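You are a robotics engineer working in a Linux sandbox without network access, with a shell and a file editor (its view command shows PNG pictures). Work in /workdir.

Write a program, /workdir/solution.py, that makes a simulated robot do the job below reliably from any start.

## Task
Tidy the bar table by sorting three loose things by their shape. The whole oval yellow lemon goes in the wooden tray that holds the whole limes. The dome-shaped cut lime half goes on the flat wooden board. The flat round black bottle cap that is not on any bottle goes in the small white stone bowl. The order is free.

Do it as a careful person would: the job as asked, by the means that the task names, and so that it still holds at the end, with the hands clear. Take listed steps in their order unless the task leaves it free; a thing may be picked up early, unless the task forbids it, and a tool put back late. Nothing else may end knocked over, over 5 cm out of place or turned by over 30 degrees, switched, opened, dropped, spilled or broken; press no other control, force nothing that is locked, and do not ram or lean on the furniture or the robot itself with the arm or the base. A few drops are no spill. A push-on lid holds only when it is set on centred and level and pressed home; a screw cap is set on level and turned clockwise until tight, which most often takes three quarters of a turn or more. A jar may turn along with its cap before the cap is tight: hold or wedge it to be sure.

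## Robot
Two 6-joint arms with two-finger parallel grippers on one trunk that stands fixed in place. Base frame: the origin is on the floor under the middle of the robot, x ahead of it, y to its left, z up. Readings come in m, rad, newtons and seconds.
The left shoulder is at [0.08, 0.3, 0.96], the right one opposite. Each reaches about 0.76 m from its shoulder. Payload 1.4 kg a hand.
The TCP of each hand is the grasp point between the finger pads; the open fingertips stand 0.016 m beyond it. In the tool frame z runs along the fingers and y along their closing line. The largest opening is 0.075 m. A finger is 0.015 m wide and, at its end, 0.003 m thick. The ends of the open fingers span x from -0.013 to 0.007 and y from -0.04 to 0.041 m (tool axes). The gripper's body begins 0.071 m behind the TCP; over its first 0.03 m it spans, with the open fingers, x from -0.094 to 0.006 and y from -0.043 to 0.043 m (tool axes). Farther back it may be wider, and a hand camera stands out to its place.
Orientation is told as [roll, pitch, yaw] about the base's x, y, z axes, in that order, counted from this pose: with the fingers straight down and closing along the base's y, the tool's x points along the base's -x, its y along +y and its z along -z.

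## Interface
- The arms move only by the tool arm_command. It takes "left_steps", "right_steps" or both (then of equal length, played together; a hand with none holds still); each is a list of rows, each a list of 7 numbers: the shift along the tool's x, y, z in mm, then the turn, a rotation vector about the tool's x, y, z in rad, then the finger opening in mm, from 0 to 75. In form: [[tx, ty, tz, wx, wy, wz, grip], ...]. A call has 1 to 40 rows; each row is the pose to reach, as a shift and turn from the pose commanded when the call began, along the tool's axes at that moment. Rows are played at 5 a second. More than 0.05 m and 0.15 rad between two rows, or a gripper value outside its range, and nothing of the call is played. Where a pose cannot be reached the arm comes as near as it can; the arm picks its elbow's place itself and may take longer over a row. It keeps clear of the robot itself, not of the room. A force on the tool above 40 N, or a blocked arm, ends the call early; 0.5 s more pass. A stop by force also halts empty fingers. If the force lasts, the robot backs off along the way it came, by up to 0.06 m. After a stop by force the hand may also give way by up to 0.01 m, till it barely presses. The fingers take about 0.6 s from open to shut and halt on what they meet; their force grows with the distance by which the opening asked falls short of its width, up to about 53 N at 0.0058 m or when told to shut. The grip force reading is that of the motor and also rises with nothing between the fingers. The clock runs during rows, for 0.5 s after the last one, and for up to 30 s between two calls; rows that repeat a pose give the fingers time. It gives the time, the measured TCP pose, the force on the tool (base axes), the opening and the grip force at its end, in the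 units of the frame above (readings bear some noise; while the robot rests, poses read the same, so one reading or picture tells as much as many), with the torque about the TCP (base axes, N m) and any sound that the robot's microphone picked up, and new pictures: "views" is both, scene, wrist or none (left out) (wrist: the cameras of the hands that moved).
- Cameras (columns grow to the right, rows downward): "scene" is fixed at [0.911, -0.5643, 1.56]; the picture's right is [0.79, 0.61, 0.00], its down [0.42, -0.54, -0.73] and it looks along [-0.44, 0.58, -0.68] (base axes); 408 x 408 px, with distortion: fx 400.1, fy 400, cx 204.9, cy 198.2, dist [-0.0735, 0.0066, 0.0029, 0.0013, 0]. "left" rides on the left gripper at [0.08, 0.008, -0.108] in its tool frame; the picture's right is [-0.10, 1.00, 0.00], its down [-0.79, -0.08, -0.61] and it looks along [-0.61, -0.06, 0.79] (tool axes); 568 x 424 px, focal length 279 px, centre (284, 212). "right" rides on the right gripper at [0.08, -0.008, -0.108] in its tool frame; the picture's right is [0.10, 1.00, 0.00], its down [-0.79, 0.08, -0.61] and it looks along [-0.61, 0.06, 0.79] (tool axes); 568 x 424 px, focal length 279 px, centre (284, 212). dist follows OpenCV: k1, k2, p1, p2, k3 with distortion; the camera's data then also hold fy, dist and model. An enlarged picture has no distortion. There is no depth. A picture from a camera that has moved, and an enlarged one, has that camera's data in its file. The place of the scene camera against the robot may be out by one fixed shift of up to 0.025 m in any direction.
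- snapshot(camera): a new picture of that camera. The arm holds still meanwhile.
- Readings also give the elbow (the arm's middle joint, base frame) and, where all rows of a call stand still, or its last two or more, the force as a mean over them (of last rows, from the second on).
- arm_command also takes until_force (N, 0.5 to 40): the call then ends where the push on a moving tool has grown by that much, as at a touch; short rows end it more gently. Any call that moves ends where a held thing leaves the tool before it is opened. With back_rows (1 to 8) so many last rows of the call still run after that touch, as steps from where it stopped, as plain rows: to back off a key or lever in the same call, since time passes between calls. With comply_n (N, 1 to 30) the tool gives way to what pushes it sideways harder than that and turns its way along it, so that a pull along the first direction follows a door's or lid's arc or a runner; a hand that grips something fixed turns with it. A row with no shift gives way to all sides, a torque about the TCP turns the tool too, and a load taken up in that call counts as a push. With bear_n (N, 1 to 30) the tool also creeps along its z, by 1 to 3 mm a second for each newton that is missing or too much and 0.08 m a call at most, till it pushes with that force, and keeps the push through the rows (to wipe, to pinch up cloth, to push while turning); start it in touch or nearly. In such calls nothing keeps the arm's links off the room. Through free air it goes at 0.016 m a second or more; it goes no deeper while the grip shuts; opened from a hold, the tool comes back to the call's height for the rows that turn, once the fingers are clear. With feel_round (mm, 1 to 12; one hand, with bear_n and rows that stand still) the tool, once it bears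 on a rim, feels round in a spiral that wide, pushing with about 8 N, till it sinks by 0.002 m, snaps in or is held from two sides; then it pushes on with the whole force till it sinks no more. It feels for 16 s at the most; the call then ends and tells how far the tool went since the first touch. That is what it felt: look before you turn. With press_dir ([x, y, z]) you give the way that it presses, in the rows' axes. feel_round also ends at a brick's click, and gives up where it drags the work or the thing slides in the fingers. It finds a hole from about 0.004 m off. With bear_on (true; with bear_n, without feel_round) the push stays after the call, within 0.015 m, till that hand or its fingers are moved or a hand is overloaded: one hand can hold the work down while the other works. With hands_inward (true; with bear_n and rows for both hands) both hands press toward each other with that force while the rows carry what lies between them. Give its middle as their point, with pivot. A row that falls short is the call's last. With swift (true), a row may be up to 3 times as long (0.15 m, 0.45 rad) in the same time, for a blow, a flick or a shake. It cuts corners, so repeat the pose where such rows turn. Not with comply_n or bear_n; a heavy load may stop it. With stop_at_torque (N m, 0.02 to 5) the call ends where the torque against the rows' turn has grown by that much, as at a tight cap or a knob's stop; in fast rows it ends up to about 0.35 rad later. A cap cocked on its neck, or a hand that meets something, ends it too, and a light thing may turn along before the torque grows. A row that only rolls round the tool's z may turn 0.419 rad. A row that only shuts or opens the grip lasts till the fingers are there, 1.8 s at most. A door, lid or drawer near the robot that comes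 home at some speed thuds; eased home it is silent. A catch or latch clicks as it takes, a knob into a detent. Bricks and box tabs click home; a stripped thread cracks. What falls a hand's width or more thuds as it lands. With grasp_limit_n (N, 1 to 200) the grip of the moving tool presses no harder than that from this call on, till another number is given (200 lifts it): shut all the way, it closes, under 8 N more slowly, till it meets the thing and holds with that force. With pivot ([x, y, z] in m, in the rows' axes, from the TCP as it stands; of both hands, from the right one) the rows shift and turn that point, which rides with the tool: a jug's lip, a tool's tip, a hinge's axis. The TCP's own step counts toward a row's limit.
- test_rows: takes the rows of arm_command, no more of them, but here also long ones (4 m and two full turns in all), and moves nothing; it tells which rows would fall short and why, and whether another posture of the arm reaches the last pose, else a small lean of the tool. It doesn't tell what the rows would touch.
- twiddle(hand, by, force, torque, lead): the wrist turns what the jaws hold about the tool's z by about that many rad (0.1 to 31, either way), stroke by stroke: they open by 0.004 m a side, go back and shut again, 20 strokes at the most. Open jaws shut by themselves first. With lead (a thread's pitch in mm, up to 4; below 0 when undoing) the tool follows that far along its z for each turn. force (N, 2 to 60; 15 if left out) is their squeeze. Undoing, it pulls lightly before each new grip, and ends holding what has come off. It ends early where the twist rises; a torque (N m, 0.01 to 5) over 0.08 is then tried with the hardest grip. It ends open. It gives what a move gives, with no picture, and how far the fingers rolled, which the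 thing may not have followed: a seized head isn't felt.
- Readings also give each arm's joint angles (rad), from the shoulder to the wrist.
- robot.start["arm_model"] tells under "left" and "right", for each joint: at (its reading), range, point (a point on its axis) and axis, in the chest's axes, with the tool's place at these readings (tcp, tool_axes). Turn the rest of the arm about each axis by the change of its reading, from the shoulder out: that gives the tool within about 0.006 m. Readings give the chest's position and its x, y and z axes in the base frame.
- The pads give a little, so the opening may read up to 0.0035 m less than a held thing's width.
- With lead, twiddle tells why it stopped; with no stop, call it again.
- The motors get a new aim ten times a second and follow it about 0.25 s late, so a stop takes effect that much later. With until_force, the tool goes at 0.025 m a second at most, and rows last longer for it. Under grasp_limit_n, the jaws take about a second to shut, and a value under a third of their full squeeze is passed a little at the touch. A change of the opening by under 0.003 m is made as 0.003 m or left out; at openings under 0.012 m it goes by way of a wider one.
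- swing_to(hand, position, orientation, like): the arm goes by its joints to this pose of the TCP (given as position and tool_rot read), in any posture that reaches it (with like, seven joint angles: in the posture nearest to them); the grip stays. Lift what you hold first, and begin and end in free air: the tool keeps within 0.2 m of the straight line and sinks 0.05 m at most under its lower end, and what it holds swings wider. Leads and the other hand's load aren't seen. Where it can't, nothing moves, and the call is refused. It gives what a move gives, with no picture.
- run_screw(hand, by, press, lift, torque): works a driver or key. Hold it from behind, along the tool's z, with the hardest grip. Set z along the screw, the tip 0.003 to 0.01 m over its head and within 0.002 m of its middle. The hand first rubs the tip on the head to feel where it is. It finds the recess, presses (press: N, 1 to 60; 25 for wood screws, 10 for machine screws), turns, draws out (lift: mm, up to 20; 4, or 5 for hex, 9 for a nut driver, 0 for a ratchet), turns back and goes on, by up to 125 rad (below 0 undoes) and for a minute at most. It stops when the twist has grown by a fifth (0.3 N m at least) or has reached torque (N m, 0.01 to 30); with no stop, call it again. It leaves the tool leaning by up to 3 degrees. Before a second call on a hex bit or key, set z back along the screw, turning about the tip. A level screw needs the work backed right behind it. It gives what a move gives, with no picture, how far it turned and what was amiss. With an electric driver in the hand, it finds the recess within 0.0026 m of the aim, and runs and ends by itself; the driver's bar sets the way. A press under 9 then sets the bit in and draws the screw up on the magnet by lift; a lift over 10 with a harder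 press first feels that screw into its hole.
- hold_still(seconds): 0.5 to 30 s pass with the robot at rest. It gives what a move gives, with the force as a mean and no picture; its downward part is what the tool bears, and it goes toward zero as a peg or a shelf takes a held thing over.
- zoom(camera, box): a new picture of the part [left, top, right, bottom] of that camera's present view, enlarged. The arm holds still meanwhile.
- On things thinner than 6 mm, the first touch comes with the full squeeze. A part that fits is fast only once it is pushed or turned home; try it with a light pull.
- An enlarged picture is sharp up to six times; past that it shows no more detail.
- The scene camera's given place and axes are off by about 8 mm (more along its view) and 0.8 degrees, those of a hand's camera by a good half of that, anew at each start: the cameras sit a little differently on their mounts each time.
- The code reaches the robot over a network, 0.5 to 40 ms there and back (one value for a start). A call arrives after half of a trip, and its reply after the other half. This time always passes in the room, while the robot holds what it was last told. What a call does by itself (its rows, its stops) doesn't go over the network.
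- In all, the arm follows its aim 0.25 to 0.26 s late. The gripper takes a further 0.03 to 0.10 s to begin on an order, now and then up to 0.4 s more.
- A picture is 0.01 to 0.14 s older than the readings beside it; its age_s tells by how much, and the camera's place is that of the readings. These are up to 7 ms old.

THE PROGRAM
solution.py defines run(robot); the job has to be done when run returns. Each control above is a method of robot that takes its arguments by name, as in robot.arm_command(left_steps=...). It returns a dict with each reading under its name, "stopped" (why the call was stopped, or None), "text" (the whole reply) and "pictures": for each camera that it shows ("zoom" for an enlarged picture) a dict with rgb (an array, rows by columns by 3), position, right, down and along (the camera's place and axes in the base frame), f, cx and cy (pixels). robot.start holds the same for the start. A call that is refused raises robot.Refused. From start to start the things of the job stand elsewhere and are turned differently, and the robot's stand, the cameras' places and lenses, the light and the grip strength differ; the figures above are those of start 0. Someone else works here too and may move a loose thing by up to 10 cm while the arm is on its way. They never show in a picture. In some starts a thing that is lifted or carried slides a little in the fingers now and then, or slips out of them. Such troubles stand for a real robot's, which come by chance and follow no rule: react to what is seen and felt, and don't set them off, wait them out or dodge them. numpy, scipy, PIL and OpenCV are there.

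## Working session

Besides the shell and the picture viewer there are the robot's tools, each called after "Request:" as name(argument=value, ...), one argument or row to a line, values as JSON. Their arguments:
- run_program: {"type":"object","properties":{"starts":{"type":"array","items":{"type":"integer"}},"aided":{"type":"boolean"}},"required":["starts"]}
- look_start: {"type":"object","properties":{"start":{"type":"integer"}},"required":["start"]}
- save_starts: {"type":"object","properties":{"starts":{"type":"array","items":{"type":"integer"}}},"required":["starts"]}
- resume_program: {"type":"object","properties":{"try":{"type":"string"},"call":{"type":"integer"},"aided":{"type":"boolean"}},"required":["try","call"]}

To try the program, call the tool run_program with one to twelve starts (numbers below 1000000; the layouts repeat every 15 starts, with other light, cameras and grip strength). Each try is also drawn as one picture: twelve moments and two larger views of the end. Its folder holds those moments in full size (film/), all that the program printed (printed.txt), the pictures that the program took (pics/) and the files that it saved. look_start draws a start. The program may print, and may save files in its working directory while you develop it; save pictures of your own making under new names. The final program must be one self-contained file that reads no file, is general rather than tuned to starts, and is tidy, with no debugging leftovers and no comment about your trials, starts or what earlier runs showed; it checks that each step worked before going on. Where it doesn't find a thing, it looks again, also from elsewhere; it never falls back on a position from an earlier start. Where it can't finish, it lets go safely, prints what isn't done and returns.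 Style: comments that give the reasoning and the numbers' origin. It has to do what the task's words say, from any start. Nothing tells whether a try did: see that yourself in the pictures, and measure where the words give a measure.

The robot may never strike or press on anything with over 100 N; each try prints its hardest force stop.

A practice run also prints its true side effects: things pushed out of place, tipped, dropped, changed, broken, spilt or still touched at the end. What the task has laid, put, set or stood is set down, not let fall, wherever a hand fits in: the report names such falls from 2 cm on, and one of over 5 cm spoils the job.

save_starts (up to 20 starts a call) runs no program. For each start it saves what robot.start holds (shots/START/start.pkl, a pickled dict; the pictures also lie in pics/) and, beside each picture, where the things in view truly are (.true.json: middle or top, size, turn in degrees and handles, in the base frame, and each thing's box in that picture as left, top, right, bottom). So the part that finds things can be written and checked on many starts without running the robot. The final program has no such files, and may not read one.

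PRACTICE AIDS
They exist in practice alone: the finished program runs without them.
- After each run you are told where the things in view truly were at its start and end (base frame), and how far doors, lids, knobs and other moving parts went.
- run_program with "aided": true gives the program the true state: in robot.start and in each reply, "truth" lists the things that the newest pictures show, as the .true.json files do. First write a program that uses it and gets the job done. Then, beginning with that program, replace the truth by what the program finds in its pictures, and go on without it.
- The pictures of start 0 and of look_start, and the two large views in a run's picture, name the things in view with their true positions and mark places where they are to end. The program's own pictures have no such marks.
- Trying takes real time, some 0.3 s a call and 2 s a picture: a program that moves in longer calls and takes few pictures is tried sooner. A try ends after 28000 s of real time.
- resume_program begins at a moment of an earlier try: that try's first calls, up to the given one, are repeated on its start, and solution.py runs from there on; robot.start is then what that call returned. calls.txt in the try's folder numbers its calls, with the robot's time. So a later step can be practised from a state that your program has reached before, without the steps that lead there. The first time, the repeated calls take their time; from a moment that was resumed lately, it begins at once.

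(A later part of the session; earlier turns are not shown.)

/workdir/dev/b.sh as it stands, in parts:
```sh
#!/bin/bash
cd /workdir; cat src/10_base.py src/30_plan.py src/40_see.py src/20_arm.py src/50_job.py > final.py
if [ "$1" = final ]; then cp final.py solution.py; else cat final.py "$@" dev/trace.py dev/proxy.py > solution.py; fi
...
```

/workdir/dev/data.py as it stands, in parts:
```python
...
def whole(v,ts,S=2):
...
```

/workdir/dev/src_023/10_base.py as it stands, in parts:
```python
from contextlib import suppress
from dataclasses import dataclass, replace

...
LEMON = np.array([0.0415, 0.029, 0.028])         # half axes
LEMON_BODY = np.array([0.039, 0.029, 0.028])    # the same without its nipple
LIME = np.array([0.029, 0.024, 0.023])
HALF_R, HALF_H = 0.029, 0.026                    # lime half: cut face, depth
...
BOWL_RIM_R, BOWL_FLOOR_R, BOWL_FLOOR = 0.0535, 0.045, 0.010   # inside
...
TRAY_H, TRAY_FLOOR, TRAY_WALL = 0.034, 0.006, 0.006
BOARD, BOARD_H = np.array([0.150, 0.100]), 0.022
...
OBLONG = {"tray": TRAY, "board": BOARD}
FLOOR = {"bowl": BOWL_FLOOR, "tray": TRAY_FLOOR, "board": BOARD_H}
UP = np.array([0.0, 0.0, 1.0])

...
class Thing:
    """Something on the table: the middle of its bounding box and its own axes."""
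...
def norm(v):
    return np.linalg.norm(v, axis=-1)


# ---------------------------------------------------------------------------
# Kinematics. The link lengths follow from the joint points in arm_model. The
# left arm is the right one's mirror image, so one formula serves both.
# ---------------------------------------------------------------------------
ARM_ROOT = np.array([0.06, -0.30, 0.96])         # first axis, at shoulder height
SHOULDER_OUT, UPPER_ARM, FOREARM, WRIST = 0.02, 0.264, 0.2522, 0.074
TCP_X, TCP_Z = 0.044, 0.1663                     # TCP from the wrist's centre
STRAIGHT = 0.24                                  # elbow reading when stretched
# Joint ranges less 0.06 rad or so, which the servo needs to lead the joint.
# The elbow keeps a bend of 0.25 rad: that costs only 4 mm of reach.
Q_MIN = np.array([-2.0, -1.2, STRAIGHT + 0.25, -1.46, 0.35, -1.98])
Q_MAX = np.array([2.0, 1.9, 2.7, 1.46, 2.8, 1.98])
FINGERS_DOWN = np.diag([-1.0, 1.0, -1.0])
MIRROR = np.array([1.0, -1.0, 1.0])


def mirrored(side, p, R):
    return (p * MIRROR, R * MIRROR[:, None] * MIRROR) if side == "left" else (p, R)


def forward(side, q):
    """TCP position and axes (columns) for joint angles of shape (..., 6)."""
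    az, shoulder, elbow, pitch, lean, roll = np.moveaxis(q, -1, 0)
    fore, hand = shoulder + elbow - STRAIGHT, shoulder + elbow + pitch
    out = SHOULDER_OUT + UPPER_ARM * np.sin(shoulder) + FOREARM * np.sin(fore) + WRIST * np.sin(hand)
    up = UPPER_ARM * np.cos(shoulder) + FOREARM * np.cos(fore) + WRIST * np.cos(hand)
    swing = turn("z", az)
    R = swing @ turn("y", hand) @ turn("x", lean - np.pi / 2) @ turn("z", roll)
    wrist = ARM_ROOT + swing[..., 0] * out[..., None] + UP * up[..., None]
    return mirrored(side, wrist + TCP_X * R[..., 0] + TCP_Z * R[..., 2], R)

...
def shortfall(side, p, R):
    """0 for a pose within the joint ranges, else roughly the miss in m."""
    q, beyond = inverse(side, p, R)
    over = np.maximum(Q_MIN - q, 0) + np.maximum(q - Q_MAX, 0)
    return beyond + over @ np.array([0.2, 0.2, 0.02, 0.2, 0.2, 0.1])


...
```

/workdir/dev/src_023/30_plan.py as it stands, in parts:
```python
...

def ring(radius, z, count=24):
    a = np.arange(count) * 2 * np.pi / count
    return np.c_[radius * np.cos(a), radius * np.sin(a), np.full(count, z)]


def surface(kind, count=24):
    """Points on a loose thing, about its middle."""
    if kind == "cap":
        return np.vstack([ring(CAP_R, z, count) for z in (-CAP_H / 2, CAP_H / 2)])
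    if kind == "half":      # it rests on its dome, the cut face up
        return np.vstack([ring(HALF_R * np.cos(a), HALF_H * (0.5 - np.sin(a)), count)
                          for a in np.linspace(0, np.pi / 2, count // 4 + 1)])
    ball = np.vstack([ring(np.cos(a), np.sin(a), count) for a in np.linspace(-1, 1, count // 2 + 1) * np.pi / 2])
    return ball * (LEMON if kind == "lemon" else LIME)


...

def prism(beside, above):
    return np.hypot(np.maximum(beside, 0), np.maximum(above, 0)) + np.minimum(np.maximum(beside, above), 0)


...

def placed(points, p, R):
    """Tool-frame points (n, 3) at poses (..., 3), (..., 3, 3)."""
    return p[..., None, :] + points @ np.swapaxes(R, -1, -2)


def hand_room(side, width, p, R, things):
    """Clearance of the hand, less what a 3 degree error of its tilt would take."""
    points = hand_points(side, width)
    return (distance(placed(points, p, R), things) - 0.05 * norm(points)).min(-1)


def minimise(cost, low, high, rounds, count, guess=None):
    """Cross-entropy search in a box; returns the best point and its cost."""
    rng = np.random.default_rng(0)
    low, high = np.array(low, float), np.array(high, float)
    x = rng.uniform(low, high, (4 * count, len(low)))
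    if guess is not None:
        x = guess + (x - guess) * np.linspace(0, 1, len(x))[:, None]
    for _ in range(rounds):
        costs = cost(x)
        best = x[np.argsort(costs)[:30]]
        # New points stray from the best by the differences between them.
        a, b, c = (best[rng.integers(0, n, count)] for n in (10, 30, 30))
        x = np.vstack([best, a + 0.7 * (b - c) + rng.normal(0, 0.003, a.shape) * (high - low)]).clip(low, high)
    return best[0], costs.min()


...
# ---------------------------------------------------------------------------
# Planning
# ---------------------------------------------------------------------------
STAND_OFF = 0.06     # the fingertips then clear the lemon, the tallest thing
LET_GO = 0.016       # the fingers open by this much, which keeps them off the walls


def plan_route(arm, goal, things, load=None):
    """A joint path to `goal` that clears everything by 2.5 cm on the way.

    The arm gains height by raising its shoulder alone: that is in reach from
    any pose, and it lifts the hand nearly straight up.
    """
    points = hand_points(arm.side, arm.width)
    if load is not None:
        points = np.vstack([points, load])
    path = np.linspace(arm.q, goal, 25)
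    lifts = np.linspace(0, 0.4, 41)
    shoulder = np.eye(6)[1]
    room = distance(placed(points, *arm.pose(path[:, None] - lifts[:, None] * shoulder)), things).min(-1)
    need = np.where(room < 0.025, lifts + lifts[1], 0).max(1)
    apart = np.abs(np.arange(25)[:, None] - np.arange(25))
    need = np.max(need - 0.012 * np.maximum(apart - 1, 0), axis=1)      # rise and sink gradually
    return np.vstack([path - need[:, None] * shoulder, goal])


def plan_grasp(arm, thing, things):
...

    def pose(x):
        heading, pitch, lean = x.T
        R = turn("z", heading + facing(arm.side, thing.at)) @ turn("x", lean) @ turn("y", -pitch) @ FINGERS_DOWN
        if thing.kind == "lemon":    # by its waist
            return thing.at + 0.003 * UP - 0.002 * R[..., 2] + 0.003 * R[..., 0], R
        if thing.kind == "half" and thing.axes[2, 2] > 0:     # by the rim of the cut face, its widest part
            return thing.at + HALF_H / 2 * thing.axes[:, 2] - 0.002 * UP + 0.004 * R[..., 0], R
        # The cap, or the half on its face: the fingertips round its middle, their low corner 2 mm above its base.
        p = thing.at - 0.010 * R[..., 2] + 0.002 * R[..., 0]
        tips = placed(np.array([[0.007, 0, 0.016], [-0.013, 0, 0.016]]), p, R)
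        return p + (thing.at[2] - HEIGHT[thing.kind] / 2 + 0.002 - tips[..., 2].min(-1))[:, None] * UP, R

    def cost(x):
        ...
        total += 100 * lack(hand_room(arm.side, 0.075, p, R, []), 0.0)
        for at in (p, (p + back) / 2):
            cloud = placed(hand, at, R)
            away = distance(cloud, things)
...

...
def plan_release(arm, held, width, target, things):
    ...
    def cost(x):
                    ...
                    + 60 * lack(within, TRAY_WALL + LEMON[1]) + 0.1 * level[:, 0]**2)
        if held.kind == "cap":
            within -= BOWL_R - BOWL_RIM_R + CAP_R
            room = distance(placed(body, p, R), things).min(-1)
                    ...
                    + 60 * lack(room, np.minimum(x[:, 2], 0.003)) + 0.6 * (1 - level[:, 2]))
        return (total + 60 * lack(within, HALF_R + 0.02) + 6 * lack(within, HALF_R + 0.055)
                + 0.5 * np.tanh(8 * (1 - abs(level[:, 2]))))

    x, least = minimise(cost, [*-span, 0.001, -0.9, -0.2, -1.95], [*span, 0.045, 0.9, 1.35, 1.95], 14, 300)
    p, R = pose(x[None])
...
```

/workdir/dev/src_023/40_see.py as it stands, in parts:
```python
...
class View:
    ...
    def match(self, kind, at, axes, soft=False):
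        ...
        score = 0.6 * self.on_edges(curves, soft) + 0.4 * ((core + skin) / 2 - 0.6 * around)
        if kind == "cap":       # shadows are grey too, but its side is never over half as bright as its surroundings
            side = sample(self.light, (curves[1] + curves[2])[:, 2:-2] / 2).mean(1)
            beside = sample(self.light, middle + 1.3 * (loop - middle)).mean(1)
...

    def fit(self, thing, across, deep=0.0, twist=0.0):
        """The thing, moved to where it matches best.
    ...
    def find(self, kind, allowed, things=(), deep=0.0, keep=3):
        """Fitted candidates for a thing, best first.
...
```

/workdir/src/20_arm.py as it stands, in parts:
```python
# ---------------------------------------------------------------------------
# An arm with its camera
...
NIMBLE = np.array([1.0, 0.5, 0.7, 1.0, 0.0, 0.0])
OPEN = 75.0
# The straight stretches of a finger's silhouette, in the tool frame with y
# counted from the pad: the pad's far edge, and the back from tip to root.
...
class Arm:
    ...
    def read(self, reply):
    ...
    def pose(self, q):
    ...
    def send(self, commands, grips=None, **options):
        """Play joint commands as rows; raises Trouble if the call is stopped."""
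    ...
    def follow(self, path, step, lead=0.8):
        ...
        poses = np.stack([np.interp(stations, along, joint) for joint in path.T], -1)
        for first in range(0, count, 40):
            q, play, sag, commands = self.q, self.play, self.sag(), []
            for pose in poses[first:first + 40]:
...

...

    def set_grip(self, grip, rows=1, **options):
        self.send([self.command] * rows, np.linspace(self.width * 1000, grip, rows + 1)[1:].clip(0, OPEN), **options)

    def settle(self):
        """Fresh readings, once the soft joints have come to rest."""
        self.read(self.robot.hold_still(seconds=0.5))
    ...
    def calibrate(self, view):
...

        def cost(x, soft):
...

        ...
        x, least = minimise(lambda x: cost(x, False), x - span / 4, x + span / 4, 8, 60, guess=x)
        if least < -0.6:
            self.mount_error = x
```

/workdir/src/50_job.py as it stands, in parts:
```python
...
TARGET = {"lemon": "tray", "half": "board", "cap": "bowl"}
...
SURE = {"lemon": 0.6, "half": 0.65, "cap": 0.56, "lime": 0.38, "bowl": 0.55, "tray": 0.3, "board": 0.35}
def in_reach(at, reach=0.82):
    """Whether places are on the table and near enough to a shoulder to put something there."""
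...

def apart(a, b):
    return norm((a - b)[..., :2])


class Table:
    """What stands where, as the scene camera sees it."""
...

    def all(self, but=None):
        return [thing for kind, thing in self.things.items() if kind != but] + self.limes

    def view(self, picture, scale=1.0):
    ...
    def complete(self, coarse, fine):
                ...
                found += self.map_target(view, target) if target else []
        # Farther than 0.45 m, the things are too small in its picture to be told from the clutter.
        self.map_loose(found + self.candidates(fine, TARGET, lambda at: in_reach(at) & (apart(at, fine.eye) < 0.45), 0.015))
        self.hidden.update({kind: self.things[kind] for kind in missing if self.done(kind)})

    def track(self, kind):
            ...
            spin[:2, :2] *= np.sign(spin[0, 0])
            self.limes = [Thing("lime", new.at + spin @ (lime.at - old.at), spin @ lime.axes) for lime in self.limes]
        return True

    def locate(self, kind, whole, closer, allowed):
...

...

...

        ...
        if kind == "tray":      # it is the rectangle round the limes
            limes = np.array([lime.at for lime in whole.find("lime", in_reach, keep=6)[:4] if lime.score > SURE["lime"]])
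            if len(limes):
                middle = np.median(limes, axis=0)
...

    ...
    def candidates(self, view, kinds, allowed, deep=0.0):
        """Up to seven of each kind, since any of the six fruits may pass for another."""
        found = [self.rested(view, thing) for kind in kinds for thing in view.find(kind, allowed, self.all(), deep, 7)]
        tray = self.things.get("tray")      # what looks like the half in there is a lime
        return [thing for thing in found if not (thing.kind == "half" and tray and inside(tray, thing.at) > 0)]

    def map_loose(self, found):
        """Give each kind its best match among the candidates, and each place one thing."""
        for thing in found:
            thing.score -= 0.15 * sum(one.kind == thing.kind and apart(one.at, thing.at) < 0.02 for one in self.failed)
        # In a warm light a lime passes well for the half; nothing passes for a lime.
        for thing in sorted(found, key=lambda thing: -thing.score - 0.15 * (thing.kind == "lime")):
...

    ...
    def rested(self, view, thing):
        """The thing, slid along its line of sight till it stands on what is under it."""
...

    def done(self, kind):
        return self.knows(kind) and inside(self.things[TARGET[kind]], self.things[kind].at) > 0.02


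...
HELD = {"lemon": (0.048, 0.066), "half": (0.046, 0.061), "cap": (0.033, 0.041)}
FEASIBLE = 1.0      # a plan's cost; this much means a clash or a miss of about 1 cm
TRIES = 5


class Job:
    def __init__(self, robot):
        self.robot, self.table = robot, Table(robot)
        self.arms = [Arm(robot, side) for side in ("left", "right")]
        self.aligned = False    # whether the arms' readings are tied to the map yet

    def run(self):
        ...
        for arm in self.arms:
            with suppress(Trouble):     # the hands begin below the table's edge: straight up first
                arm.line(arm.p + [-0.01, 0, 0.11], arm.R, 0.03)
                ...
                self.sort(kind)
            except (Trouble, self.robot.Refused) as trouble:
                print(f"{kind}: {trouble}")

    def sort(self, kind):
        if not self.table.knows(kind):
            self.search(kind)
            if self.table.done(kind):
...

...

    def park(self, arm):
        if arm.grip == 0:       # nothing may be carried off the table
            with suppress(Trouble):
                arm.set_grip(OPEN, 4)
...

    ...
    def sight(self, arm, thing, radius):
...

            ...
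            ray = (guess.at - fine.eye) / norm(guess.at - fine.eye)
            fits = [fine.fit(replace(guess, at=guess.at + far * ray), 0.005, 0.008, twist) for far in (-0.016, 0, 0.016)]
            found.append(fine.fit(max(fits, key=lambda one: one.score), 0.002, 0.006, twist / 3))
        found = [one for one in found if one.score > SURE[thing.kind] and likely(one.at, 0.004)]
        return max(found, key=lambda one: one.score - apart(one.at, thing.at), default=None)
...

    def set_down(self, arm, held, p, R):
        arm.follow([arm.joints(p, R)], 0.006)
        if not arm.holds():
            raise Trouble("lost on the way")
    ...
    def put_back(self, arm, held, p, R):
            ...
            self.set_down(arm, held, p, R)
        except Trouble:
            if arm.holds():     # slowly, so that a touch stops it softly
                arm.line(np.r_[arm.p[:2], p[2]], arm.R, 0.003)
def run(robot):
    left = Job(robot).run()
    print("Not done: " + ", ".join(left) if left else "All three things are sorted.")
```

```bash
cd /workdir && python - <<'E'
def sub(f,a,b):
    f='src/'+f;s=open(f).read(); assert s.count(a)==1,(f,a,s.count(a)); open(f,'w').write(s.replace(a,b))
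sub('10_base.py','from contextlib import suppress\n','''"""Sort the lemon into the tray, the lime half onto the board and the loose cap into the bowl.

With both arms swung aside, the scene camera maps the table: each thing is found
by fitting its known shape to the picture. One thing at a time is then taken,
with the hand's camera steering the last centimetres, and let go as low as the
hand can get it. The table is mapped anew after every attempt, so whatever has
slipped or been moved is simply sorted again from where it lies.
"""
from contextlib import suppress
''')
sub('10_base.py','LEMON_BODY = np.array([0.039, 0.029, 0.028])    # the same','LEMON_BODY = np.array([0.039, 0.029, 0.028])     # the same')
sub('10_base.py','''FLOOR = {"bowl": BOWL_FLOOR, "tray": TRAY_FLOOR, "board": BOARD_H}
''','''FLOOR = {"bowl": BOWL_FLOOR, "tray": TRAY_FLOOR, "board": BOARD_H}     # what is put there rests this high
''')
sub('10_base.py','''    return np.linalg.norm(v, axis=-1)
''','''    return np.linalg.norm(v, axis=-1)


def apart(a, b):
    """The distance between places, as seen from above."""
    return norm((a - b)[..., :2])


def ring(radius, z, count=24):
    a = np.arange(count) * 2 * np.pi / count
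    return np.c_[radius * np.cos(a), radius * np.sin(a), np.full(count, z)]


def placed(points, p, R):
    """Points (n, 3) of a body, with that body at poses (..., 3), (..., 3, 3)."""
    return p[..., None, :] + points @ np.swapaxes(R, -1, -2)


def minimise(cost, low, high, rounds, count, guess=None):
    """An evolutionary search in a box; returns the best point and its cost."""
    rng = np.random.default_rng(0)
    low, high = np.array(low, float), np.array(high, float)
    x = rng.uniform(low, high, (4 * count, len(low)))
    if guess is not None:
        x = guess + (x - guess) * np.linspace(0, 1, len(x))[:, None]
    for _ in range(rounds):
        costs = cost(x)
        best = x[np.argsort(costs)[:30]]
        # New points stray from the best by the differences between them.
        a, b, c = (best[rng.integers(0, n, count)] for n in (10, 30, 30))
        x = np.vstack([best, a + 0.7 * (b - c) + rng.normal(0, 0.003, a.shape) * (high - low)]).clip(low, high)
    return best[0], costs.min()
''')
sub('10_base.py','''    return beyond + over @ np.array''','''    # A joint's overrun counts by its lever; a straight elbow hardly moves the hand outward.
    return beyond + over @ np.array''')
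s=open('src/30_plan.py').read()
def cut(s,a,b):
    i=s.index(a);j=s.index(b,i);return s[:i]+s[j:]
s=cut(s,'def ring(','def surface(')
s=cut(s,'def placed(','def hand_room(')
s=cut(s,'def minimise(','# ------')
open('src/30_plan.py','w').write(s)
sub('30_plan.py','''# Planning
# ---------------------------------------------------------------------------
STAND_OFF = 0.06     # the fingertips then clear the lemon, the tallest thing
LET_GO = 0.016       # the fingers open by this much, which keeps them off the walls

''','''# Planning. In the costs, a centimetre beyond reach counts 1 and a centimetre
# of overlap a good half of that; the smaller weights only rank sound poses.
# ---------------------------------------------------------------------------
FEASIBLE = 1.0       # a plan that costs more is not carried out
STAND_OFF = 0.06     # the fingertips then clear the lemon, the tallest thing
LET_GO = 0.016       # the fingers open by just this much, which keeps them off the walls


def lack(value, wanted):
    return np.maximum(wanted - value, 0)

''')
sub('30_plan.py','''    apart = np.abs(np.arange(25)[:, None] - np.arange(25))
    need = np.max(need - 0.012 * np.maximum(apart - 1, 0), axis=1)      # rise''','''    steps = np.abs(np.arange(25)[:, None] - np.arange(25))
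    need = np.max(need - 0.012 * np.maximum(steps - 1, 0), axis=1)      # rise''')
sub('30_plan.py','''def prism(beside, above):
''','''def prism(beside, above):
    """Signed distance to an upright body, from those to its side and to its top."""
''')
sub('30_plan.py','''        for at in (p, (p + back) / 2):
''','''        for at in (p, (p + back) / 2):      # room to the other things, the table left out
''')
sub('30_plan.py','''    def pose(x):
        spot =''','''    def pose(x):        # x: the spot on the target (2), the gap under the thing, heading, tilt and roll
        spot =''')
sub('30_plan.py','''        if held.kind == "cap":
            within -=''','''        if held.kind == "cap":      # clear of the bowl's wall, and level enough to land flat
            within -=''')
sub('30_plan.py','''        return (total + 60 * lack(within, HALF_R + 0.02)''','''        # The half goes well in from the board's edge, and level, so that it doesn't roll.
        return (total + 60 * lack(within, HALF_R + 0.02)''')
sub('30_plan.py','''    x, least = minimise(cost, [*-span''','''    # The gap stays under 45 mm, as a fall of 5 cm would spoil the job.
    x, least = minimise(cost, [*-span''')

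sub('20_arm.py','''    def set_grip(self, grip, rows=1, **options):
        self.send([self.command] * rows, np.linspace(self.width * 1000, grip, rows + 1)[1:].clip(0, OPEN), **options)
''','''    def set_grip(self, grip, rows=1, **options):
        """Set the opening in mm; over several rows, a held thing is let go gently."""
        grips = np.linspace(self.width * 1000, grip, rows + 1)[1:].clip(0, OPEN)
        self.send([self.command] * rows, grips, **options)
''')
sub('20_arm.py','''OPEN = 75.0
''','''OPEN = 75.0         # mm, as the rows take it
''')
sub('20_arm.py','''        for first in range(0, count, 40):
''','''        for first in range(0, count, 40):       # the most that a call takes
''')
sub('20_arm.py','''        if least < -0.6:
''','''        if least < -0.6:        # most of the outline was found
''')
sub('40_see.py','''        if kind == "cap":       # shadows are grey too, but its side is never over half as bright as its surroundings
''','''        if kind == "cap":       # shadows are grey too, but its side is at most half as bright as what is round it
''')

sub('50_job.py','''def apart(a, b):
    return norm((a - b)[..., :2])


''','')
sub('50_job.py','''        # Farther than 0.45 m, the things are too small in its picture to be told from the clutter.
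        self.map_loose(found + self.candidates(fine, TARGET, lambda at: in_reach(at) & (apart(at, fine.eye) < 0.45), 0.015))
''','''        # Farther than 0.45 m, the things are too small in its picture to be told from the clutter.
        found += self.candidates(fine, TARGET, lambda at: in_reach(at) & (apart(at, fine.eye) < 0.45), 0.015)
        self.map_loose(found)
''')
sub('50_job.py','''            self.limes = [Thing("lime", new.at + spin @ (lime.at - old.at), spin @ lime.axes) for lime in self.limes]
''','''            self.limes = [Thing("lime", new.at + spin @ (lime.at - old.at), spin @ lime.axes)
                          for lime in self.limes]
''')
sub('50_job.py','''            limes = np.array([lime.at for lime in whole.find("lime", in_reach, keep=6)[:4] if lime.score > SURE["lime"]])
''','''            limes = whole.find("lime", in_reach, keep=6)[:4]
            limes = np.array([lime.at for lime in limes if lime.score > SURE["lime"]])
''')
sub('50_job.py','''        found = [self.rested(view, thing) for kind in kinds for thing in view.find(kind, allowed, self.all(), deep, 7)]
''','''        found = [self.rested(view, thing) for kind in kinds
                 for thing in view.find(kind, allowed, self.all(), deep, keep=7)]
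''')
sub('50_job.py','''            thing.score -= 0.15 * sum(one.kind == thing.kind and apart(one.at, thing.at) < 0.02 for one in self.failed)
''','''            failures = sum(one.kind == thing.kind and apart(one.at, thing.at) < 0.02 for one in self.failed)
            thing.score -= 0.15 * failures
''')
sub('50_job.py','''            fits = [fine.fit(replace(guess, at=guess.at + far * ray), 0.005, 0.008, twist) for far in (-0.016, 0, 0.016)]
''','''            fits = [fine.fit(replace(guess, at=guess.at + far * ray), 0.005, 0.008, twist)
                    for far in (-0.016, 0, 0.016)]
''')
sub('50_job.py','''FEASIBLE = 1.0      # a plan's cost; this much means a clash or a miss of about 1 cm
TRIES = 5
''','''TRIES = 5           # for each thing
NOT_DONE = {"lemon": "the lemon is not in the tray", "half": "the lime half is not on the board",
            "cap": "the bottle cap is not in the bowl"}
''')
sub('50_job.py','''        self.robot, self.table = robot, Table(robot)
''','''        self.table, self.troubles = Table(robot), (Trouble, robot.Refused)
''')
s=open('src/50_job.py').read()
s=s.replace('suppress(Trouble):     #','suppress(*self.troubles):      #').replace('suppress(Trouble)','suppress(*self.troubles)').replace('except (Trouble, self.robot.Refused) as','except self.troubles as').replace('        except Trouble:\n','        except self.troubles:\n')
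open('src/50_job.py','w').write(s)
sub('50_job.py','''    print("Not done: " + ", ".join(left) if left else "All three things are sorted.")
''','''    for kind in left:
        print(f"Not done: {NOT_DONE[kind]}.")
    if not left:
        print("All three things are sorted.")
''')
sub('50_job.py','''    def sort(self, kind):
''','''    def sort(self, kind):
        """One attempt at one thing; raises Trouble where a step fails."""
''')
sub('50_job.py','''    def park(self, arm):
''','''    def park(self, arm):
        """Swing the arm aside, open and empty."""
''')
sub('50_job.py','''    def set_down(self, arm, held, p, R):
''','''    def set_down(self, arm, held, p, R):
        """Lower the load, let go and draw the fingers straight back."""
''')
sub('50_job.py','''class Job:
''','''class Job:
    """The steps of the sorting, each with its check."""

''')
sub('50_job.py','''    def all(self, but=None):
''','''    def all(self, but=None):
        """Everything on the map, but for one kind."""
''')
sub('50_job.py','''    def done(self, kind):
''','''    def done(self, kind):
        """Whether its middle is 2 cm within the target: on a rim or an edge it would be less."""
''')
E
for f in src/*.py; do python - "$f" <<'E'
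import sys
f=sys.argv[1];s=open(f).read().rstrip('\n')+'\n'
if not f.endswith('50_job.py'): s+='\n\n'
open(f,'w').write(s)
E
done
dev/b.sh final; awk 'length>118 {print FILENAME":"FNR": "length}' solution.py; grep -n "self.robot" solution.py; python - <<'E'
import ast,re
s=open('/workdir/solution.py').read();t=ast.parse(s)
names=set()
for n in ast.walk(t):
    if isinstance(n,(ast.FunctionDef,ast.ClassDef)): names.add(n.name)
    if isinstance(n,ast.Name) and isinstance(n.ctx,ast.Store): names.add(n.id)
    if isinstance(n,ast.Attribute) and isinstance(n.ctx,ast.Store): names.add(n.attr)
    if isinstance(n,ast.arg): names.add(n.arg)
used={n.id for n in ast.walk(t) if isinstance(n,ast.Name) and isinstance(n.ctx,ast.Load)}|{n.attr for n in ast.walk(t) if isinstance(n,ast.Attribute) and isinstance(n.ctx,ast.Load)}
print('unused',names-used)
print(re.findall(r'\n\n\n\n',s), len(s.splitlines()))
E
```

```text
669:        self.robot, self.side, self.grip = robot, side, OPEN
704:        self.read(self.robot.arm_command(**{self.side + "_steps": rows.tolist()}, **options))
718:        with suppress(self.robot.Refused):
719:            self.read(self.robot.swing_to(hand=self.side, position=self.reply[self.side + "_position"],
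782:        self.read(self.robot.hold_still(seconds=0.5))
792:        picture = self.robot.snapshot(camera=self.side)["pictures"][self.side]
840:        self.robot = robot
857:        return self.view(self.robot.snapshot(camera="scene")["pictures"]["scene"])
865:        picture = self.robot.zoom(camera="scene", box=box)["pictures"]["zoom"]
unused {'_', '__init__'}
[] 1233
```

Request:
run_program(
  starts=[100],
)

```text
start 100: the program ran to its end; ended at 168 s after 107 calls; force stops 0; side effects: none; picture: runs/025_start100/film.png
truly, at the start (base frame, m): lemon middle [0.414, -0.262, 0.928], turned -131.0 degrees; wooden fruit tray middle [0.642, -0.261, 0.917], turned 1.0 degrees; lime half middle [0.383, -0.1, 0.913], turned -42.0 degrees; wooden board middle [0.537, 0.17, 0.911], turned 9.0 degrees; whiskey cap middle [0.49, -0.095, 0.907], turned -70.0 degrees; white mortar middle [0.629, -0.068, 0.925], turned -158.0 degrees; lime middle [0.571, -0.294, 0.929], turned -81.0 degrees; lime middle [0.573, -0.219, 0.929], turned -91.0 degrees; lime middle [0.641, -0.296, 0.929], turned -81.0 degrees; lime middle [0.643, -0.221, 0.929], turned -91.0 degrees; tongs middle [0.695, -0.515, 0.915], turned -86.0 degrees
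truly, at the end (base frame, m): lemon middle [0.726, -0.291, 0.934], turned -124.0 degrees; wooden fruit tray middle [0.642, -0.261, 0.917], turned 1.0 degrees; lime half middle [0.503, 0.143, 0.935], turned -10.0 degrees; wooden board middle [0.537, 0.17, 0.911], turned 9.0 degrees; whiskey cap middle [0.641, -0.053, 0.919], turned -75.0 degrees; white mortar middle [0.629, -0.068, 0.925], turned -158.0 degrees
All three things are sorted.
```

View /workdir/runs/025_start100/film.png

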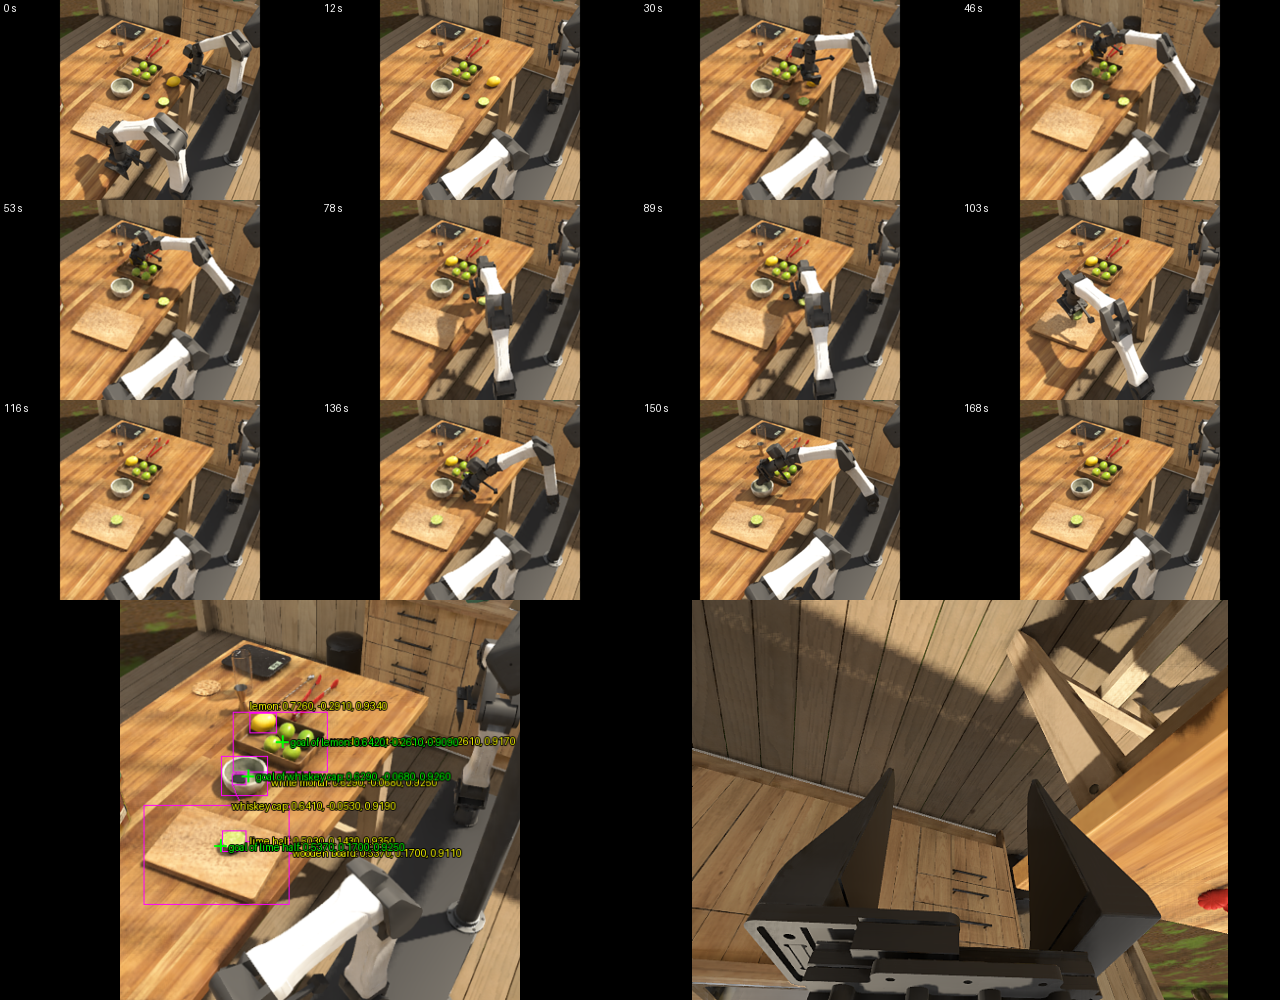

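Request:
run_program(
  starts=[101,102,103,104,105,106,107,108,109,110,111,112],
)

```text
start 101: the program ran to its end; ended at 167 s after 100 calls; force stops 0; side effects: none; picture: runs/026_start101/film.png
truly, at the start (base frame, m): lemon middle [0.454, -0.179, 0.928], turned 103.0 degrees; wooden fruit tray middle [0.65, -0.18, 0.917], turned 0.0 degrees; lime half middle [0.431, 0.044, 0.913], turned -102.0 degrees; wooden board middle [0.625, 0.284, 0.911], turned 2.0 degrees; whiskey cap middle [0.54, 0.005, 0.907], turned -70.0 degrees; white mortar middle [0.698, 0.001, 0.925], turned 84.0 degrees; lime middle [0.579, -0.213, 0.929], turned -82.0 degrees; lime middle [0.581, -0.138, 0.929], turned -92.0 degrees; lime middle [0.649, -0.215, 0.929], turned -82.0 degrees; lime middle [0.651, -0.14, 0.929], turned -92.0 degrees
truly, at the end (base frame, m): lemon middle [0.732, -0.199, 0.934], turned 62.0 degrees; wooden fruit tray middle [0.65, -0.18, 0.917], turned 0.0 degrees; lime half middle [0.589, 0.293, 0.935], turned -68.0 degrees; wooden board middle [0.625, 0.284, 0.911], turned 2.0 degrees; whiskey cap middle [0.7, 0.001, 0.919], turned -84.0 degrees; white mortar middle [0.698, 0.001, 0.925], turned 84.0 degrees
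All three things are sorted.

start 102: the program ran to its end; ended at 174 s after 109 calls; force stops 0; side effects: none; picture: runs/026_start102/film.png
truly, at the start (base frame, m): lemon middle [0.418, -0.273, 0.928], turned -93.0 degrees; wooden fruit tray middle [0.6, -0.28, 0.917], turned 0.0 degrees; lime half middle [0.397, -0.071, 0.913], turned -162.0 degrees; wooden board middle [0.578, 0.103, 0.911], turned -174.0 degrees; whiskey cap middle [0.49, -0.095, 0.907], turned -70.0 degrees; white mortar middle [0.755, -0.105, 0.925], turned 14.0 degrees; lime middle [0.529, -0.313, 0.929], turned -82.0 degrees; lime middle [0.531, -0.238, 0.929], turned -92.0 degrees; lime middle [0.599, -0.315, 0.929], turned -82.0 degrees; lime middle [0.601, -0.24, 0.929], turned -92.0 degrees; tongs middle [0.695, -0.515, 0.915], turned -86.0 degrees
truly, at the end (base frame, m): lemon middle [0.673, -0.291, 0.934], turned 167.0 degrees; wooden fruit tray middle [0.6, -0.28, 0.917], turned 0.0 degrees; lime half middle [0.508, 0.101, 0.935], turned -126.0 degrees; wooden board middle [0.578, 0.103, 0.911], turned -174.0 degrees; whiskey cap middle [0.74, -0.107, 0.919], turned -81.0 degrees; white mortar middle [0.755, -0.105, 0.925], turned 14.0 degrees; lime middle [0.529, -0.313, 0.929], turned -82.0 degrees
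All three things are sorted.

start 103: the program ran to its end; ended at 165 s after 101 calls; force stops 0; side effects: none; picture: runs/026_start103/film.png
truly, at the start (base frame, m): lemon middle [0.409, -0.2, 0.928], turned 70.0 degrees; wooden fruit tray middle [0.6, -0.18, 0.917], turned 0.0 degrees; lime half middle [0.404, 0.152, 0.913], turned -168.0 degrees; wooden board middle [0.673, 0.223, 0.911], turned -6.0 degrees; whiskey cap middle [0.49, 0.005, 0.907], turned -70.0 degrees; white mortar middle [0.676, 0.003, 0.925], turned -120.0 degrees; lime middle [0.529, -0.213, 0.929], turned -82.0 degrees; lime middle [0.531, -0.138, 0.929], turned -92.0 degrees; lime middle [0.599, -0.215, 0.929], turned -82.0 degrees; lime middle [0.601, -0.14, 0.929], turned -92.0 degrees; tongs middle [0.695, -0.415, 0.915], turned -86.0 degrees
truly, at the end (base frame, m): lemon middle [0.678, -0.206, 0.936], turned 37.0 degrees; wooden fruit tray middle [0.6, -0.18, 0.917], turned 0.0 degrees; lime half middle [0.611, 0.241, 0.935], turned -150.0 degrees; wooden board middle [0.673, 0.223, 0.911], turned -6.0 degrees; whiskey cap middle [0.695, -0.01, 0.919], turned -56.0 degrees; white mortar middle [0.676, 0.003, 0.925], turned -120.0 degrees
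All three things are sorted.

start 104: the program ran to its end; ended at 179 s after 111 calls; force stops 0; side effects: none; picture: runs/026_start104/film.png
truly, at the start (base frame, m): lemon middle [0.469, -0.106, 0.928], turned -74.0 degrees; wooden fruit tray middle [0.65, -0.13, 0.917], turned 0.0 degrees; lime half middle [0.455, 0.093, 0.913], turned 116.0 degrees; wooden board middle [0.601, 0.321, 0.911], turned -172.0 degrees; whiskey cap middle [0.54, 0.055, 0.907], turned -70.0 degrees; white mortar middle [0.729, 0.051, 0.925], turned 24.0 degrees; lime middle [0.579, -0.163, 0.929], turned -82.0 degrees; lime middle [0.581, -0.088, 0.929], turned -92.0 degrees; lime middle [0.649, -0.165, 0.929], turned -82.0 degrees; lime middle [0.651, -0.09, 0.929], turned -92.0 degrees; tongs middle [0.745, -0.365, 0.915], turned -86.0 degrees
truly, at the end (base frame, m): lemon middle [0.732, -0.136, 0.934], turned -131.0 degrees; wooden fruit tray middle [0.65, -0.13, 0.917], turned 0.0 degrees; lime half middle [0.571, 0.315, 0.935], turned 149.0 degrees; wooden board middle [0.601, 0.321, 0.911], turned -172.0 degrees; whiskey cap middle [0.731, 0.053, 0.919], turned -55.0 degrees; white mortar middle [0.729, 0.051, 0.925], turned 24.0 degrees
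lemon: right arm: stopped in row 7 (right hand): the arm was blocked (hand on something outside); the commanded pose is now the measured one
All three things are sorted.

start 105: the program ran to its end; ended at 186 s after 126 calls; force stops 0; side effects: none; picture: runs/026_start105/film.png
truly, at the start (base frame, m): lemon middle [0.508, -0.197, 0.928], turned 44.0 degrees; wooden fruit tray middle [0.7, -0.18, 0.917], turned 0.0 degrees; lime half middle [0.505, -0.003, 0.913], turned 86.0 degrees; wooden board middle [0.672, 0.275, 0.911], turned 101.0 degrees; whiskey cap middle [0.59, 0.005, 0.907], turned -70.0 degrees; white mortar middle [0.72, 0.0, 0.925], turned -90.0 degrees; lime middle [0.629, -0.213, 0.929], turned -82.0 degrees; lime middle [0.631, -0.138, 0.929], turned -92.0 degrees; lime middle [0.699, -0.215, 0.929], turned -82.0 degrees; lime middle [0.701, -0.14, 0.929], turned -92.0 degrees; tongs middle [0.795, -0.415, 0.915], turned -86.0 degrees
truly, at the end (base frame, m): lemon middle [0.77, -0.159, 0.934], turned 69.0 degrees; wooden fruit tray middle [0.701, -0.18, 0.917], turned 0.0 degrees; lime half middle [0.643, 0.326, 0.935], turned 124.0 degrees; wooden board middle [0.672, 0.275, 0.911], turned 101.0 degrees; whiskey cap middle [0.713, 0.003, 0.919], turned -68.0 degrees; white mortar middle [0.719, 0.001, 0.925], turned -89.0 degrees
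All three things are sorted.

start 106: the program ran to its end; ended at 170 s after 102 calls; force stops 0; side effects: none; picture: runs/026_start106/film.png
truly, at the start (base frame, m): lemon middle [0.457, -0.045, 0.928], turned 139.0 degrees; wooden fruit tray middle [0.65, -0.13, 0.917], turned 0.0 degrees; lime half middle [0.441, 0.18, 0.913], turned 30.0 degrees; wooden board middle [0.639, 0.313, 0.911], turned 96.0 degrees; whiskey cap middle [0.54, 0.055, 0.907], turned -70.0 degrees; white mortar middle [0.67, 0.05, 0.925], turned -90.0 degrees; lime middle [0.579, -0.163, 0.929], turned -82.0 degrees; lime middle [0.581, -0.088, 0.929], turned -92.0 degrees; lime middle [0.649, -0.165, 0.929], turned -82.0 degrees; lime middle [0.651, -0.09, 0.929], turned -92.0 degrees; tongs middle [0.745, -0.365, 0.915], turned -86.0 degrees
truly, at the end (base frame, m): lemon middle [0.735, -0.133, 0.934], turned 72.0 degrees; wooden fruit tray middle [0.65, -0.13, 0.917], turned 0.0 degrees; lime half middle [0.622, 0.345, 0.935], turned 42.0 degrees; wooden board middle [0.639, 0.313, 0.911], turned 96.0 degrees; whiskey cap middle [0.68, 0.032, 0.919], turned -75.0 degrees; white mortar middle [0.67, 0.05, 0.925], turned -90.0 degrees
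All three things are sorted.

start 107: the program ran to its end; ended at 178 s after 122 calls; force stops 0; side effects: none; picture: runs/026_start107/film.png
truly, at the start (base frame, m): lemon middle [0.496, -0.067, 0.928], turned 3.0 degrees; wooden fruit tray middle [0.574, -0.225, 0.917], turned -165.0 degrees; lime half middle [0.494, 0.131, 0.913], turned -44.0 degrees; wooden board middle [0.71, 0.2, 0.911], turned 0.0 degrees; whiskey cap middle [0.59, 0.005, 0.907], turned -70.0 degrees; white mortar middle [0.735, 0.011, 0.925], turned -164.0 degrees; lime middle [0.583, -0.264, 0.929], turned 103.0 degrees; lime middle [0.566, -0.191, 0.929], turned 113.0 degrees; lime middle [0.651, -0.248, 0.929], turned 103.0 degrees; lime middle [0.634, -0.175, 0.929], turned 113.0 degrees
truly, at the end (base frame, m): lemon middle [0.505, -0.243, 0.934], turned 1.0 degrees; wooden fruit tray middle [0.574, -0.225, 0.917], turned -165.0 degrees; lime half middle [0.641, 0.207, 0.935], turned -23.0 degrees; wooden board middle [0.71, 0.2, 0.911], turned 0.0 degrees; whiskey cap middle [0.724, 0.001, 0.919], turned -79.0 degrees; white mortar middle [0.734, 0.01, 0.925], turned -166.0 degrees
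All three things are sorted.

start 108: the program ran to its end; ended at 177 s after 105 calls; force stops 0; side effects: none; picture: runs/026_start108/film.png
truly, at the start (base frame, m): lemon middle [0.464, -0.132, 0.928], turned 123.0 degrees; wooden fruit tray middle [0.65, -0.13, 0.917], turned 0.0 degrees; lime half middle [0.456, 0.045, 0.913], turned 130.0 degrees; wooden board middle [0.557, 0.357, 0.911], turned -99.0 degrees; whiskey cap middle [0.54, 0.055, 0.907], turned -70.0 degrees; white mortar middle [0.692, 0.04, 0.925], turned 100.0 degrees; lime middle [0.579, -0.163, 0.929], turned -82.0 degrees; lime middle [0.581, -0.088, 0.929], turned -92.0 degrees; lime middle [0.649, -0.165, 0.929], turned -82.0 degrees; lime middle [0.651, -0.09, 0.929], turned -92.0 degrees; tongs middle [0.745, -0.365, 0.915], turned -86.0 degrees
truly, at the end (base frame, m): lemon middle [0.721, -0.132, 0.934], turned 70.0 degrees; wooden fruit tray middle [0.65, -0.13, 0.917], turned 0.0 degrees; lime half middle [0.557, 0.352, 0.935], turned 166.0 degrees; wooden board middle [0.557, 0.357, 0.911], turned -99.0 degrees; whiskey cap middle [0.712, 0.031, 0.919], turned -64.0 degrees; white mortar middle [0.692, 0.04, 0.925], turned 100.0 degrees
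All three things are sorted.

start 109: the program ran to its end; ended at 176 s after 106 calls; force stops 0; side effects: none; picture: runs/026_start109/film.png
truly, at the start (base frame, m): lemon middle [0.512, -0.165, 0.928], turned 66.0 degrees; wooden fruit tray middle [0.7, -0.18, 0.917], turned 0.0 degrees; lime half middle [0.495, 0.114, 0.913], turned -156.0 degrees; wooden board middle [0.71, 0.2, 0.911], turned 0.0 degrees; whiskey cap middle [0.59, 0.005, 0.907], turned -70.0 degrees; white mortar middle [0.746, 0.003, 0.925], turned 180.0 degrees; lime middle [0.629, -0.213, 0.929], turned -82.0 degrees; lime middle [0.631, -0.138, 0.929], turned -92.0 degrees; lime middle [0.699, -0.215, 0.929], turned -82.0 degrees; lime middle [0.701, -0.14, 0.929], turned -92.0 degrees; tongs middle [0.795, -0.415, 0.915], turned -86.0 degrees
truly, at the end (base frame, m): lemon middle [0.78, -0.138, 0.937], turned -38.0 degrees; wooden fruit tray middle [0.7, -0.18, 0.917], turned 0.0 degrees; lime half middle [0.702, 0.16, 0.935], turned -143.0 degrees; wooden board middle [0.71, 0.2, 0.911], turned 0.0 degrees; whiskey cap middle [0.739, 0.002, 0.919], turned -60.0 degrees; white mortar middle [0.746, 0.003, 0.925], turned -180.0 degrees
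All three things are sorted.

start 110: the program ran to its end; ended at 178 s after 115 calls; force stops 0; side effects: none; picture: runs/026_start110/film.png
truly, at the start (base frame, m): lemon middle [0.463, -0.055, 0.928], turned 99.0 degrees; wooden fruit tray middle [0.556, -0.291, 0.917], turned -9.0 degrees; lime half middle [0.455, 0.092, 0.913], turned 111.0 degrees; wooden board middle [0.654, 0.228, 0.911], turned 95.0 degrees; whiskey cap middle [0.54, -0.045, 0.907], turned -70.0 degrees; white mortar middle [0.702, -0.033, 0.925], turned -174.0 degrees; lime middle [0.481, -0.312, 0.929], turned -91.0 degrees; lime middle [0.495, -0.239, 0.929], turned -101.0 degrees; lime middle [0.55, -0.325, 0.929], turned -91.0 degrees; lime middle [0.563, -0.252, 0.929], turned -101.0 degrees
truly, at the end (base frame, m): lemon middle [0.622, -0.311, 0.934], turned -20.0 degrees; wooden fruit tray middle [0.556, -0.291, 0.917], turned -9.0 degrees; lime half middle [0.633, 0.29, 0.935], turned 131.0 degrees; wooden board middle [0.654, 0.228, 0.911], turned 95.0 degrees; whiskey cap middle [0.712, -0.03, 0.919], turned -76.0 degrees; white mortar middle [0.701, -0.033, 0.925], turned -175.0 degrees; lime middle [0.481, -0.312, 0.929], turned -91.0 degrees
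All three things are sorted.

start 111: the program ran to its end; ended at 170 s after 106 calls; force stops 0; side effects: none; picture: runs/026_start111/film.png
truly, at the start (base frame, m): lemon middle [0.469, -0.042, 0.928], turned -124.0 degrees; wooden fruit tray middle [0.65, -0.13, 0.917], turned 0.0 degrees; lime half middle [0.446, 0.127, 0.913], turned 89.0 degrees; wooden board middle [0.567, 0.313, 0.911], turned 168.0 degrees; whiskey cap middle [0.54, 0.055, 0.907], turned -70.0 degrees; white mortar middle [0.743, 0.065, 0.925], turned -54.0 degrees; lime middle [0.579, -0.163, 0.929], turned -82.0 degrees; lime middle [0.581, -0.088, 0.929], turned -92.0 degrees; lime middle [0.649, -0.165, 0.929], turned -82.0 degrees; lime middle [0.651, -0.09, 0.929], turned -92.0 degrees; tongs middle [0.745, -0.365, 0.915], turned -86.0 degrees
truly, at the end (base frame, m): lemon middle [0.733, -0.143, 0.934], turned -126.0 degrees; wooden fruit tray middle [0.65, -0.13, 0.917], turned 0.0 degrees; lime half middle [0.612, 0.269, 0.935], turned 115.0 degrees; wooden board middle [0.567, 0.313, 0.911], turned 168.0 degrees; whiskey cap middle [0.738, 0.07, 0.919], turned -60.0 degrees; white mortar middle [0.743, 0.065, 0.925], turned -55.0 degrees
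All three things are sorted.

start 112: the program ran to its end; ended at 193 s after 123 calls; force stops 0; side effects: none; picture: runs/026_start112/film.png
truly, at the start (base frame, m): lemon middle [0.492, -0.077, 0.928], turned 38.0 degrees; wooden fruit tray middle [0.608, -0.264, 0.917], turned -17.0 degrees; lime half middle [0.494, 0.139, 0.913], turned -127.0 degrees; wooden board middle [0.704, 0.215, 0.911], turned 3.0 degrees; whiskey cap middle [0.59, 0.005, 0.907], turned -70.0 degrees; white mortar middle [0.696, 0.017, 0.925], turned -174.0 degrees; lime middle [0.53, -0.275, 0.929], turned -99.0 degrees; lime middle [0.555, -0.204, 0.929], turned -109.0 degrees; lime middle [0.597, -0.297, 0.929], turned -99.0 degrees; lime middle [0.621, -0.226, 0.929], turned -109.0 degrees
truly, at the end (base frame, m): lemon middle [0.666, -0.312, 0.934], turned 32.0 degrees; wooden fruit tray middle [0.608, -0.264, 0.917], turned -17.0 degrees; lime half middle [0.639, 0.222, 0.935], turned -126.0 degrees; wooden board middle [0.704, 0.215, 0.911], turned 3.0 degrees; whiskey cap middle [0.709, 0.025, 0.919], turned -82.0 degrees; white mortar middle [0.695, 0.019, 0.925], turned -175.0 degrees
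All three things are sorted.
```

```bash
cd /workdir && ls runs/026_start104 runs/026_start104/film runs/026_start104/pics | head -80; sed -n 25,60p runs/026_start104/calls.txt | cut -c1-260
```

```text
runs/026_start104:
calls.txt
film
film.png
pics
printed.txt
solution.py

runs/026_start104/film:
00_0s.png
01_12s.png
02_38s.png
03_51s.png
04_64s.png
05_80s.png
06_99s.png
07_114s.png
08_129s.png
09_152s.png
10_161s.png
11_179s.png

runs/026_start104/pics:
000_left.json
000_left.png
000_right.json
000_right.png
000_scene.json
000_scene.png
009_scene.json
009_scene.png
010_zoom.json
010_zoom.png
011_zoom.json
011_zoom.png
012_zoom.json
012_zoom.png
017_right.json
017_right.png
018_zoom.json
018_zoom.png
022_right.json
022_right.png
023_zoom.json
023_zoom.png
026_right.json
026_right.png
030_right.json
030_right.png
033_scene.json
033_scene.png
037_scene.json
037_scene.png
043_scene.json
043_scene.png
047_scene.json
047_scene.png
058_scene.json
058_scene.png
059_zoom.json
059_zoom.png
060_zoom.json
060_zoom.png
061_zoom.json
061_zoom.png
065_left.json
065_left.png
066_zoom.json
066_zoom.png
069_left.json
069_left.png
070_zoom.json
070_zoom.png
074_left.json
074_left.png
077_left.json
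077_left.png
081_scene.json
081_scene.png
085_scene.json
25 37.5 s snapshot
26 40.0 s arm_command
27 41.0 s hold_still
28 41.0 s snapshot
29 49.7 s arm_command
30 50.7 s hold_still
31 50.7 s snapshot
32 53.7 s arm_command
33 54.7 s hold_still
34 57.1 s arm_command
35 58.1 s hold_still
36 58.1 s snapshot
37 62.8 s arm_command
38 63.8 s hold_still
39 63.8 s snapshot
40 65.3 s arm_command
41 66.3 s hold_still
42 69.0 s arm_command
43 70.3 s arm_command
44 72.2 s arm_command
45 79.7 s arm_command
46 80.4 s swing_to
47 81.3 s arm_command
48 81.3 s snapshot
49 81.5 s zoom
50 81.7 s zoom
51 82.6 s zoom
52 92.6 s arm_command
53 93.6 s hold_still
54 93.6 s snapshot
55 94.2 s zoom
56 95.7 s arm_command
57 96.7 s hold_still
58 96.8 s snapshot
59 97.3 s zoom
60 98.9 s arm_command
```

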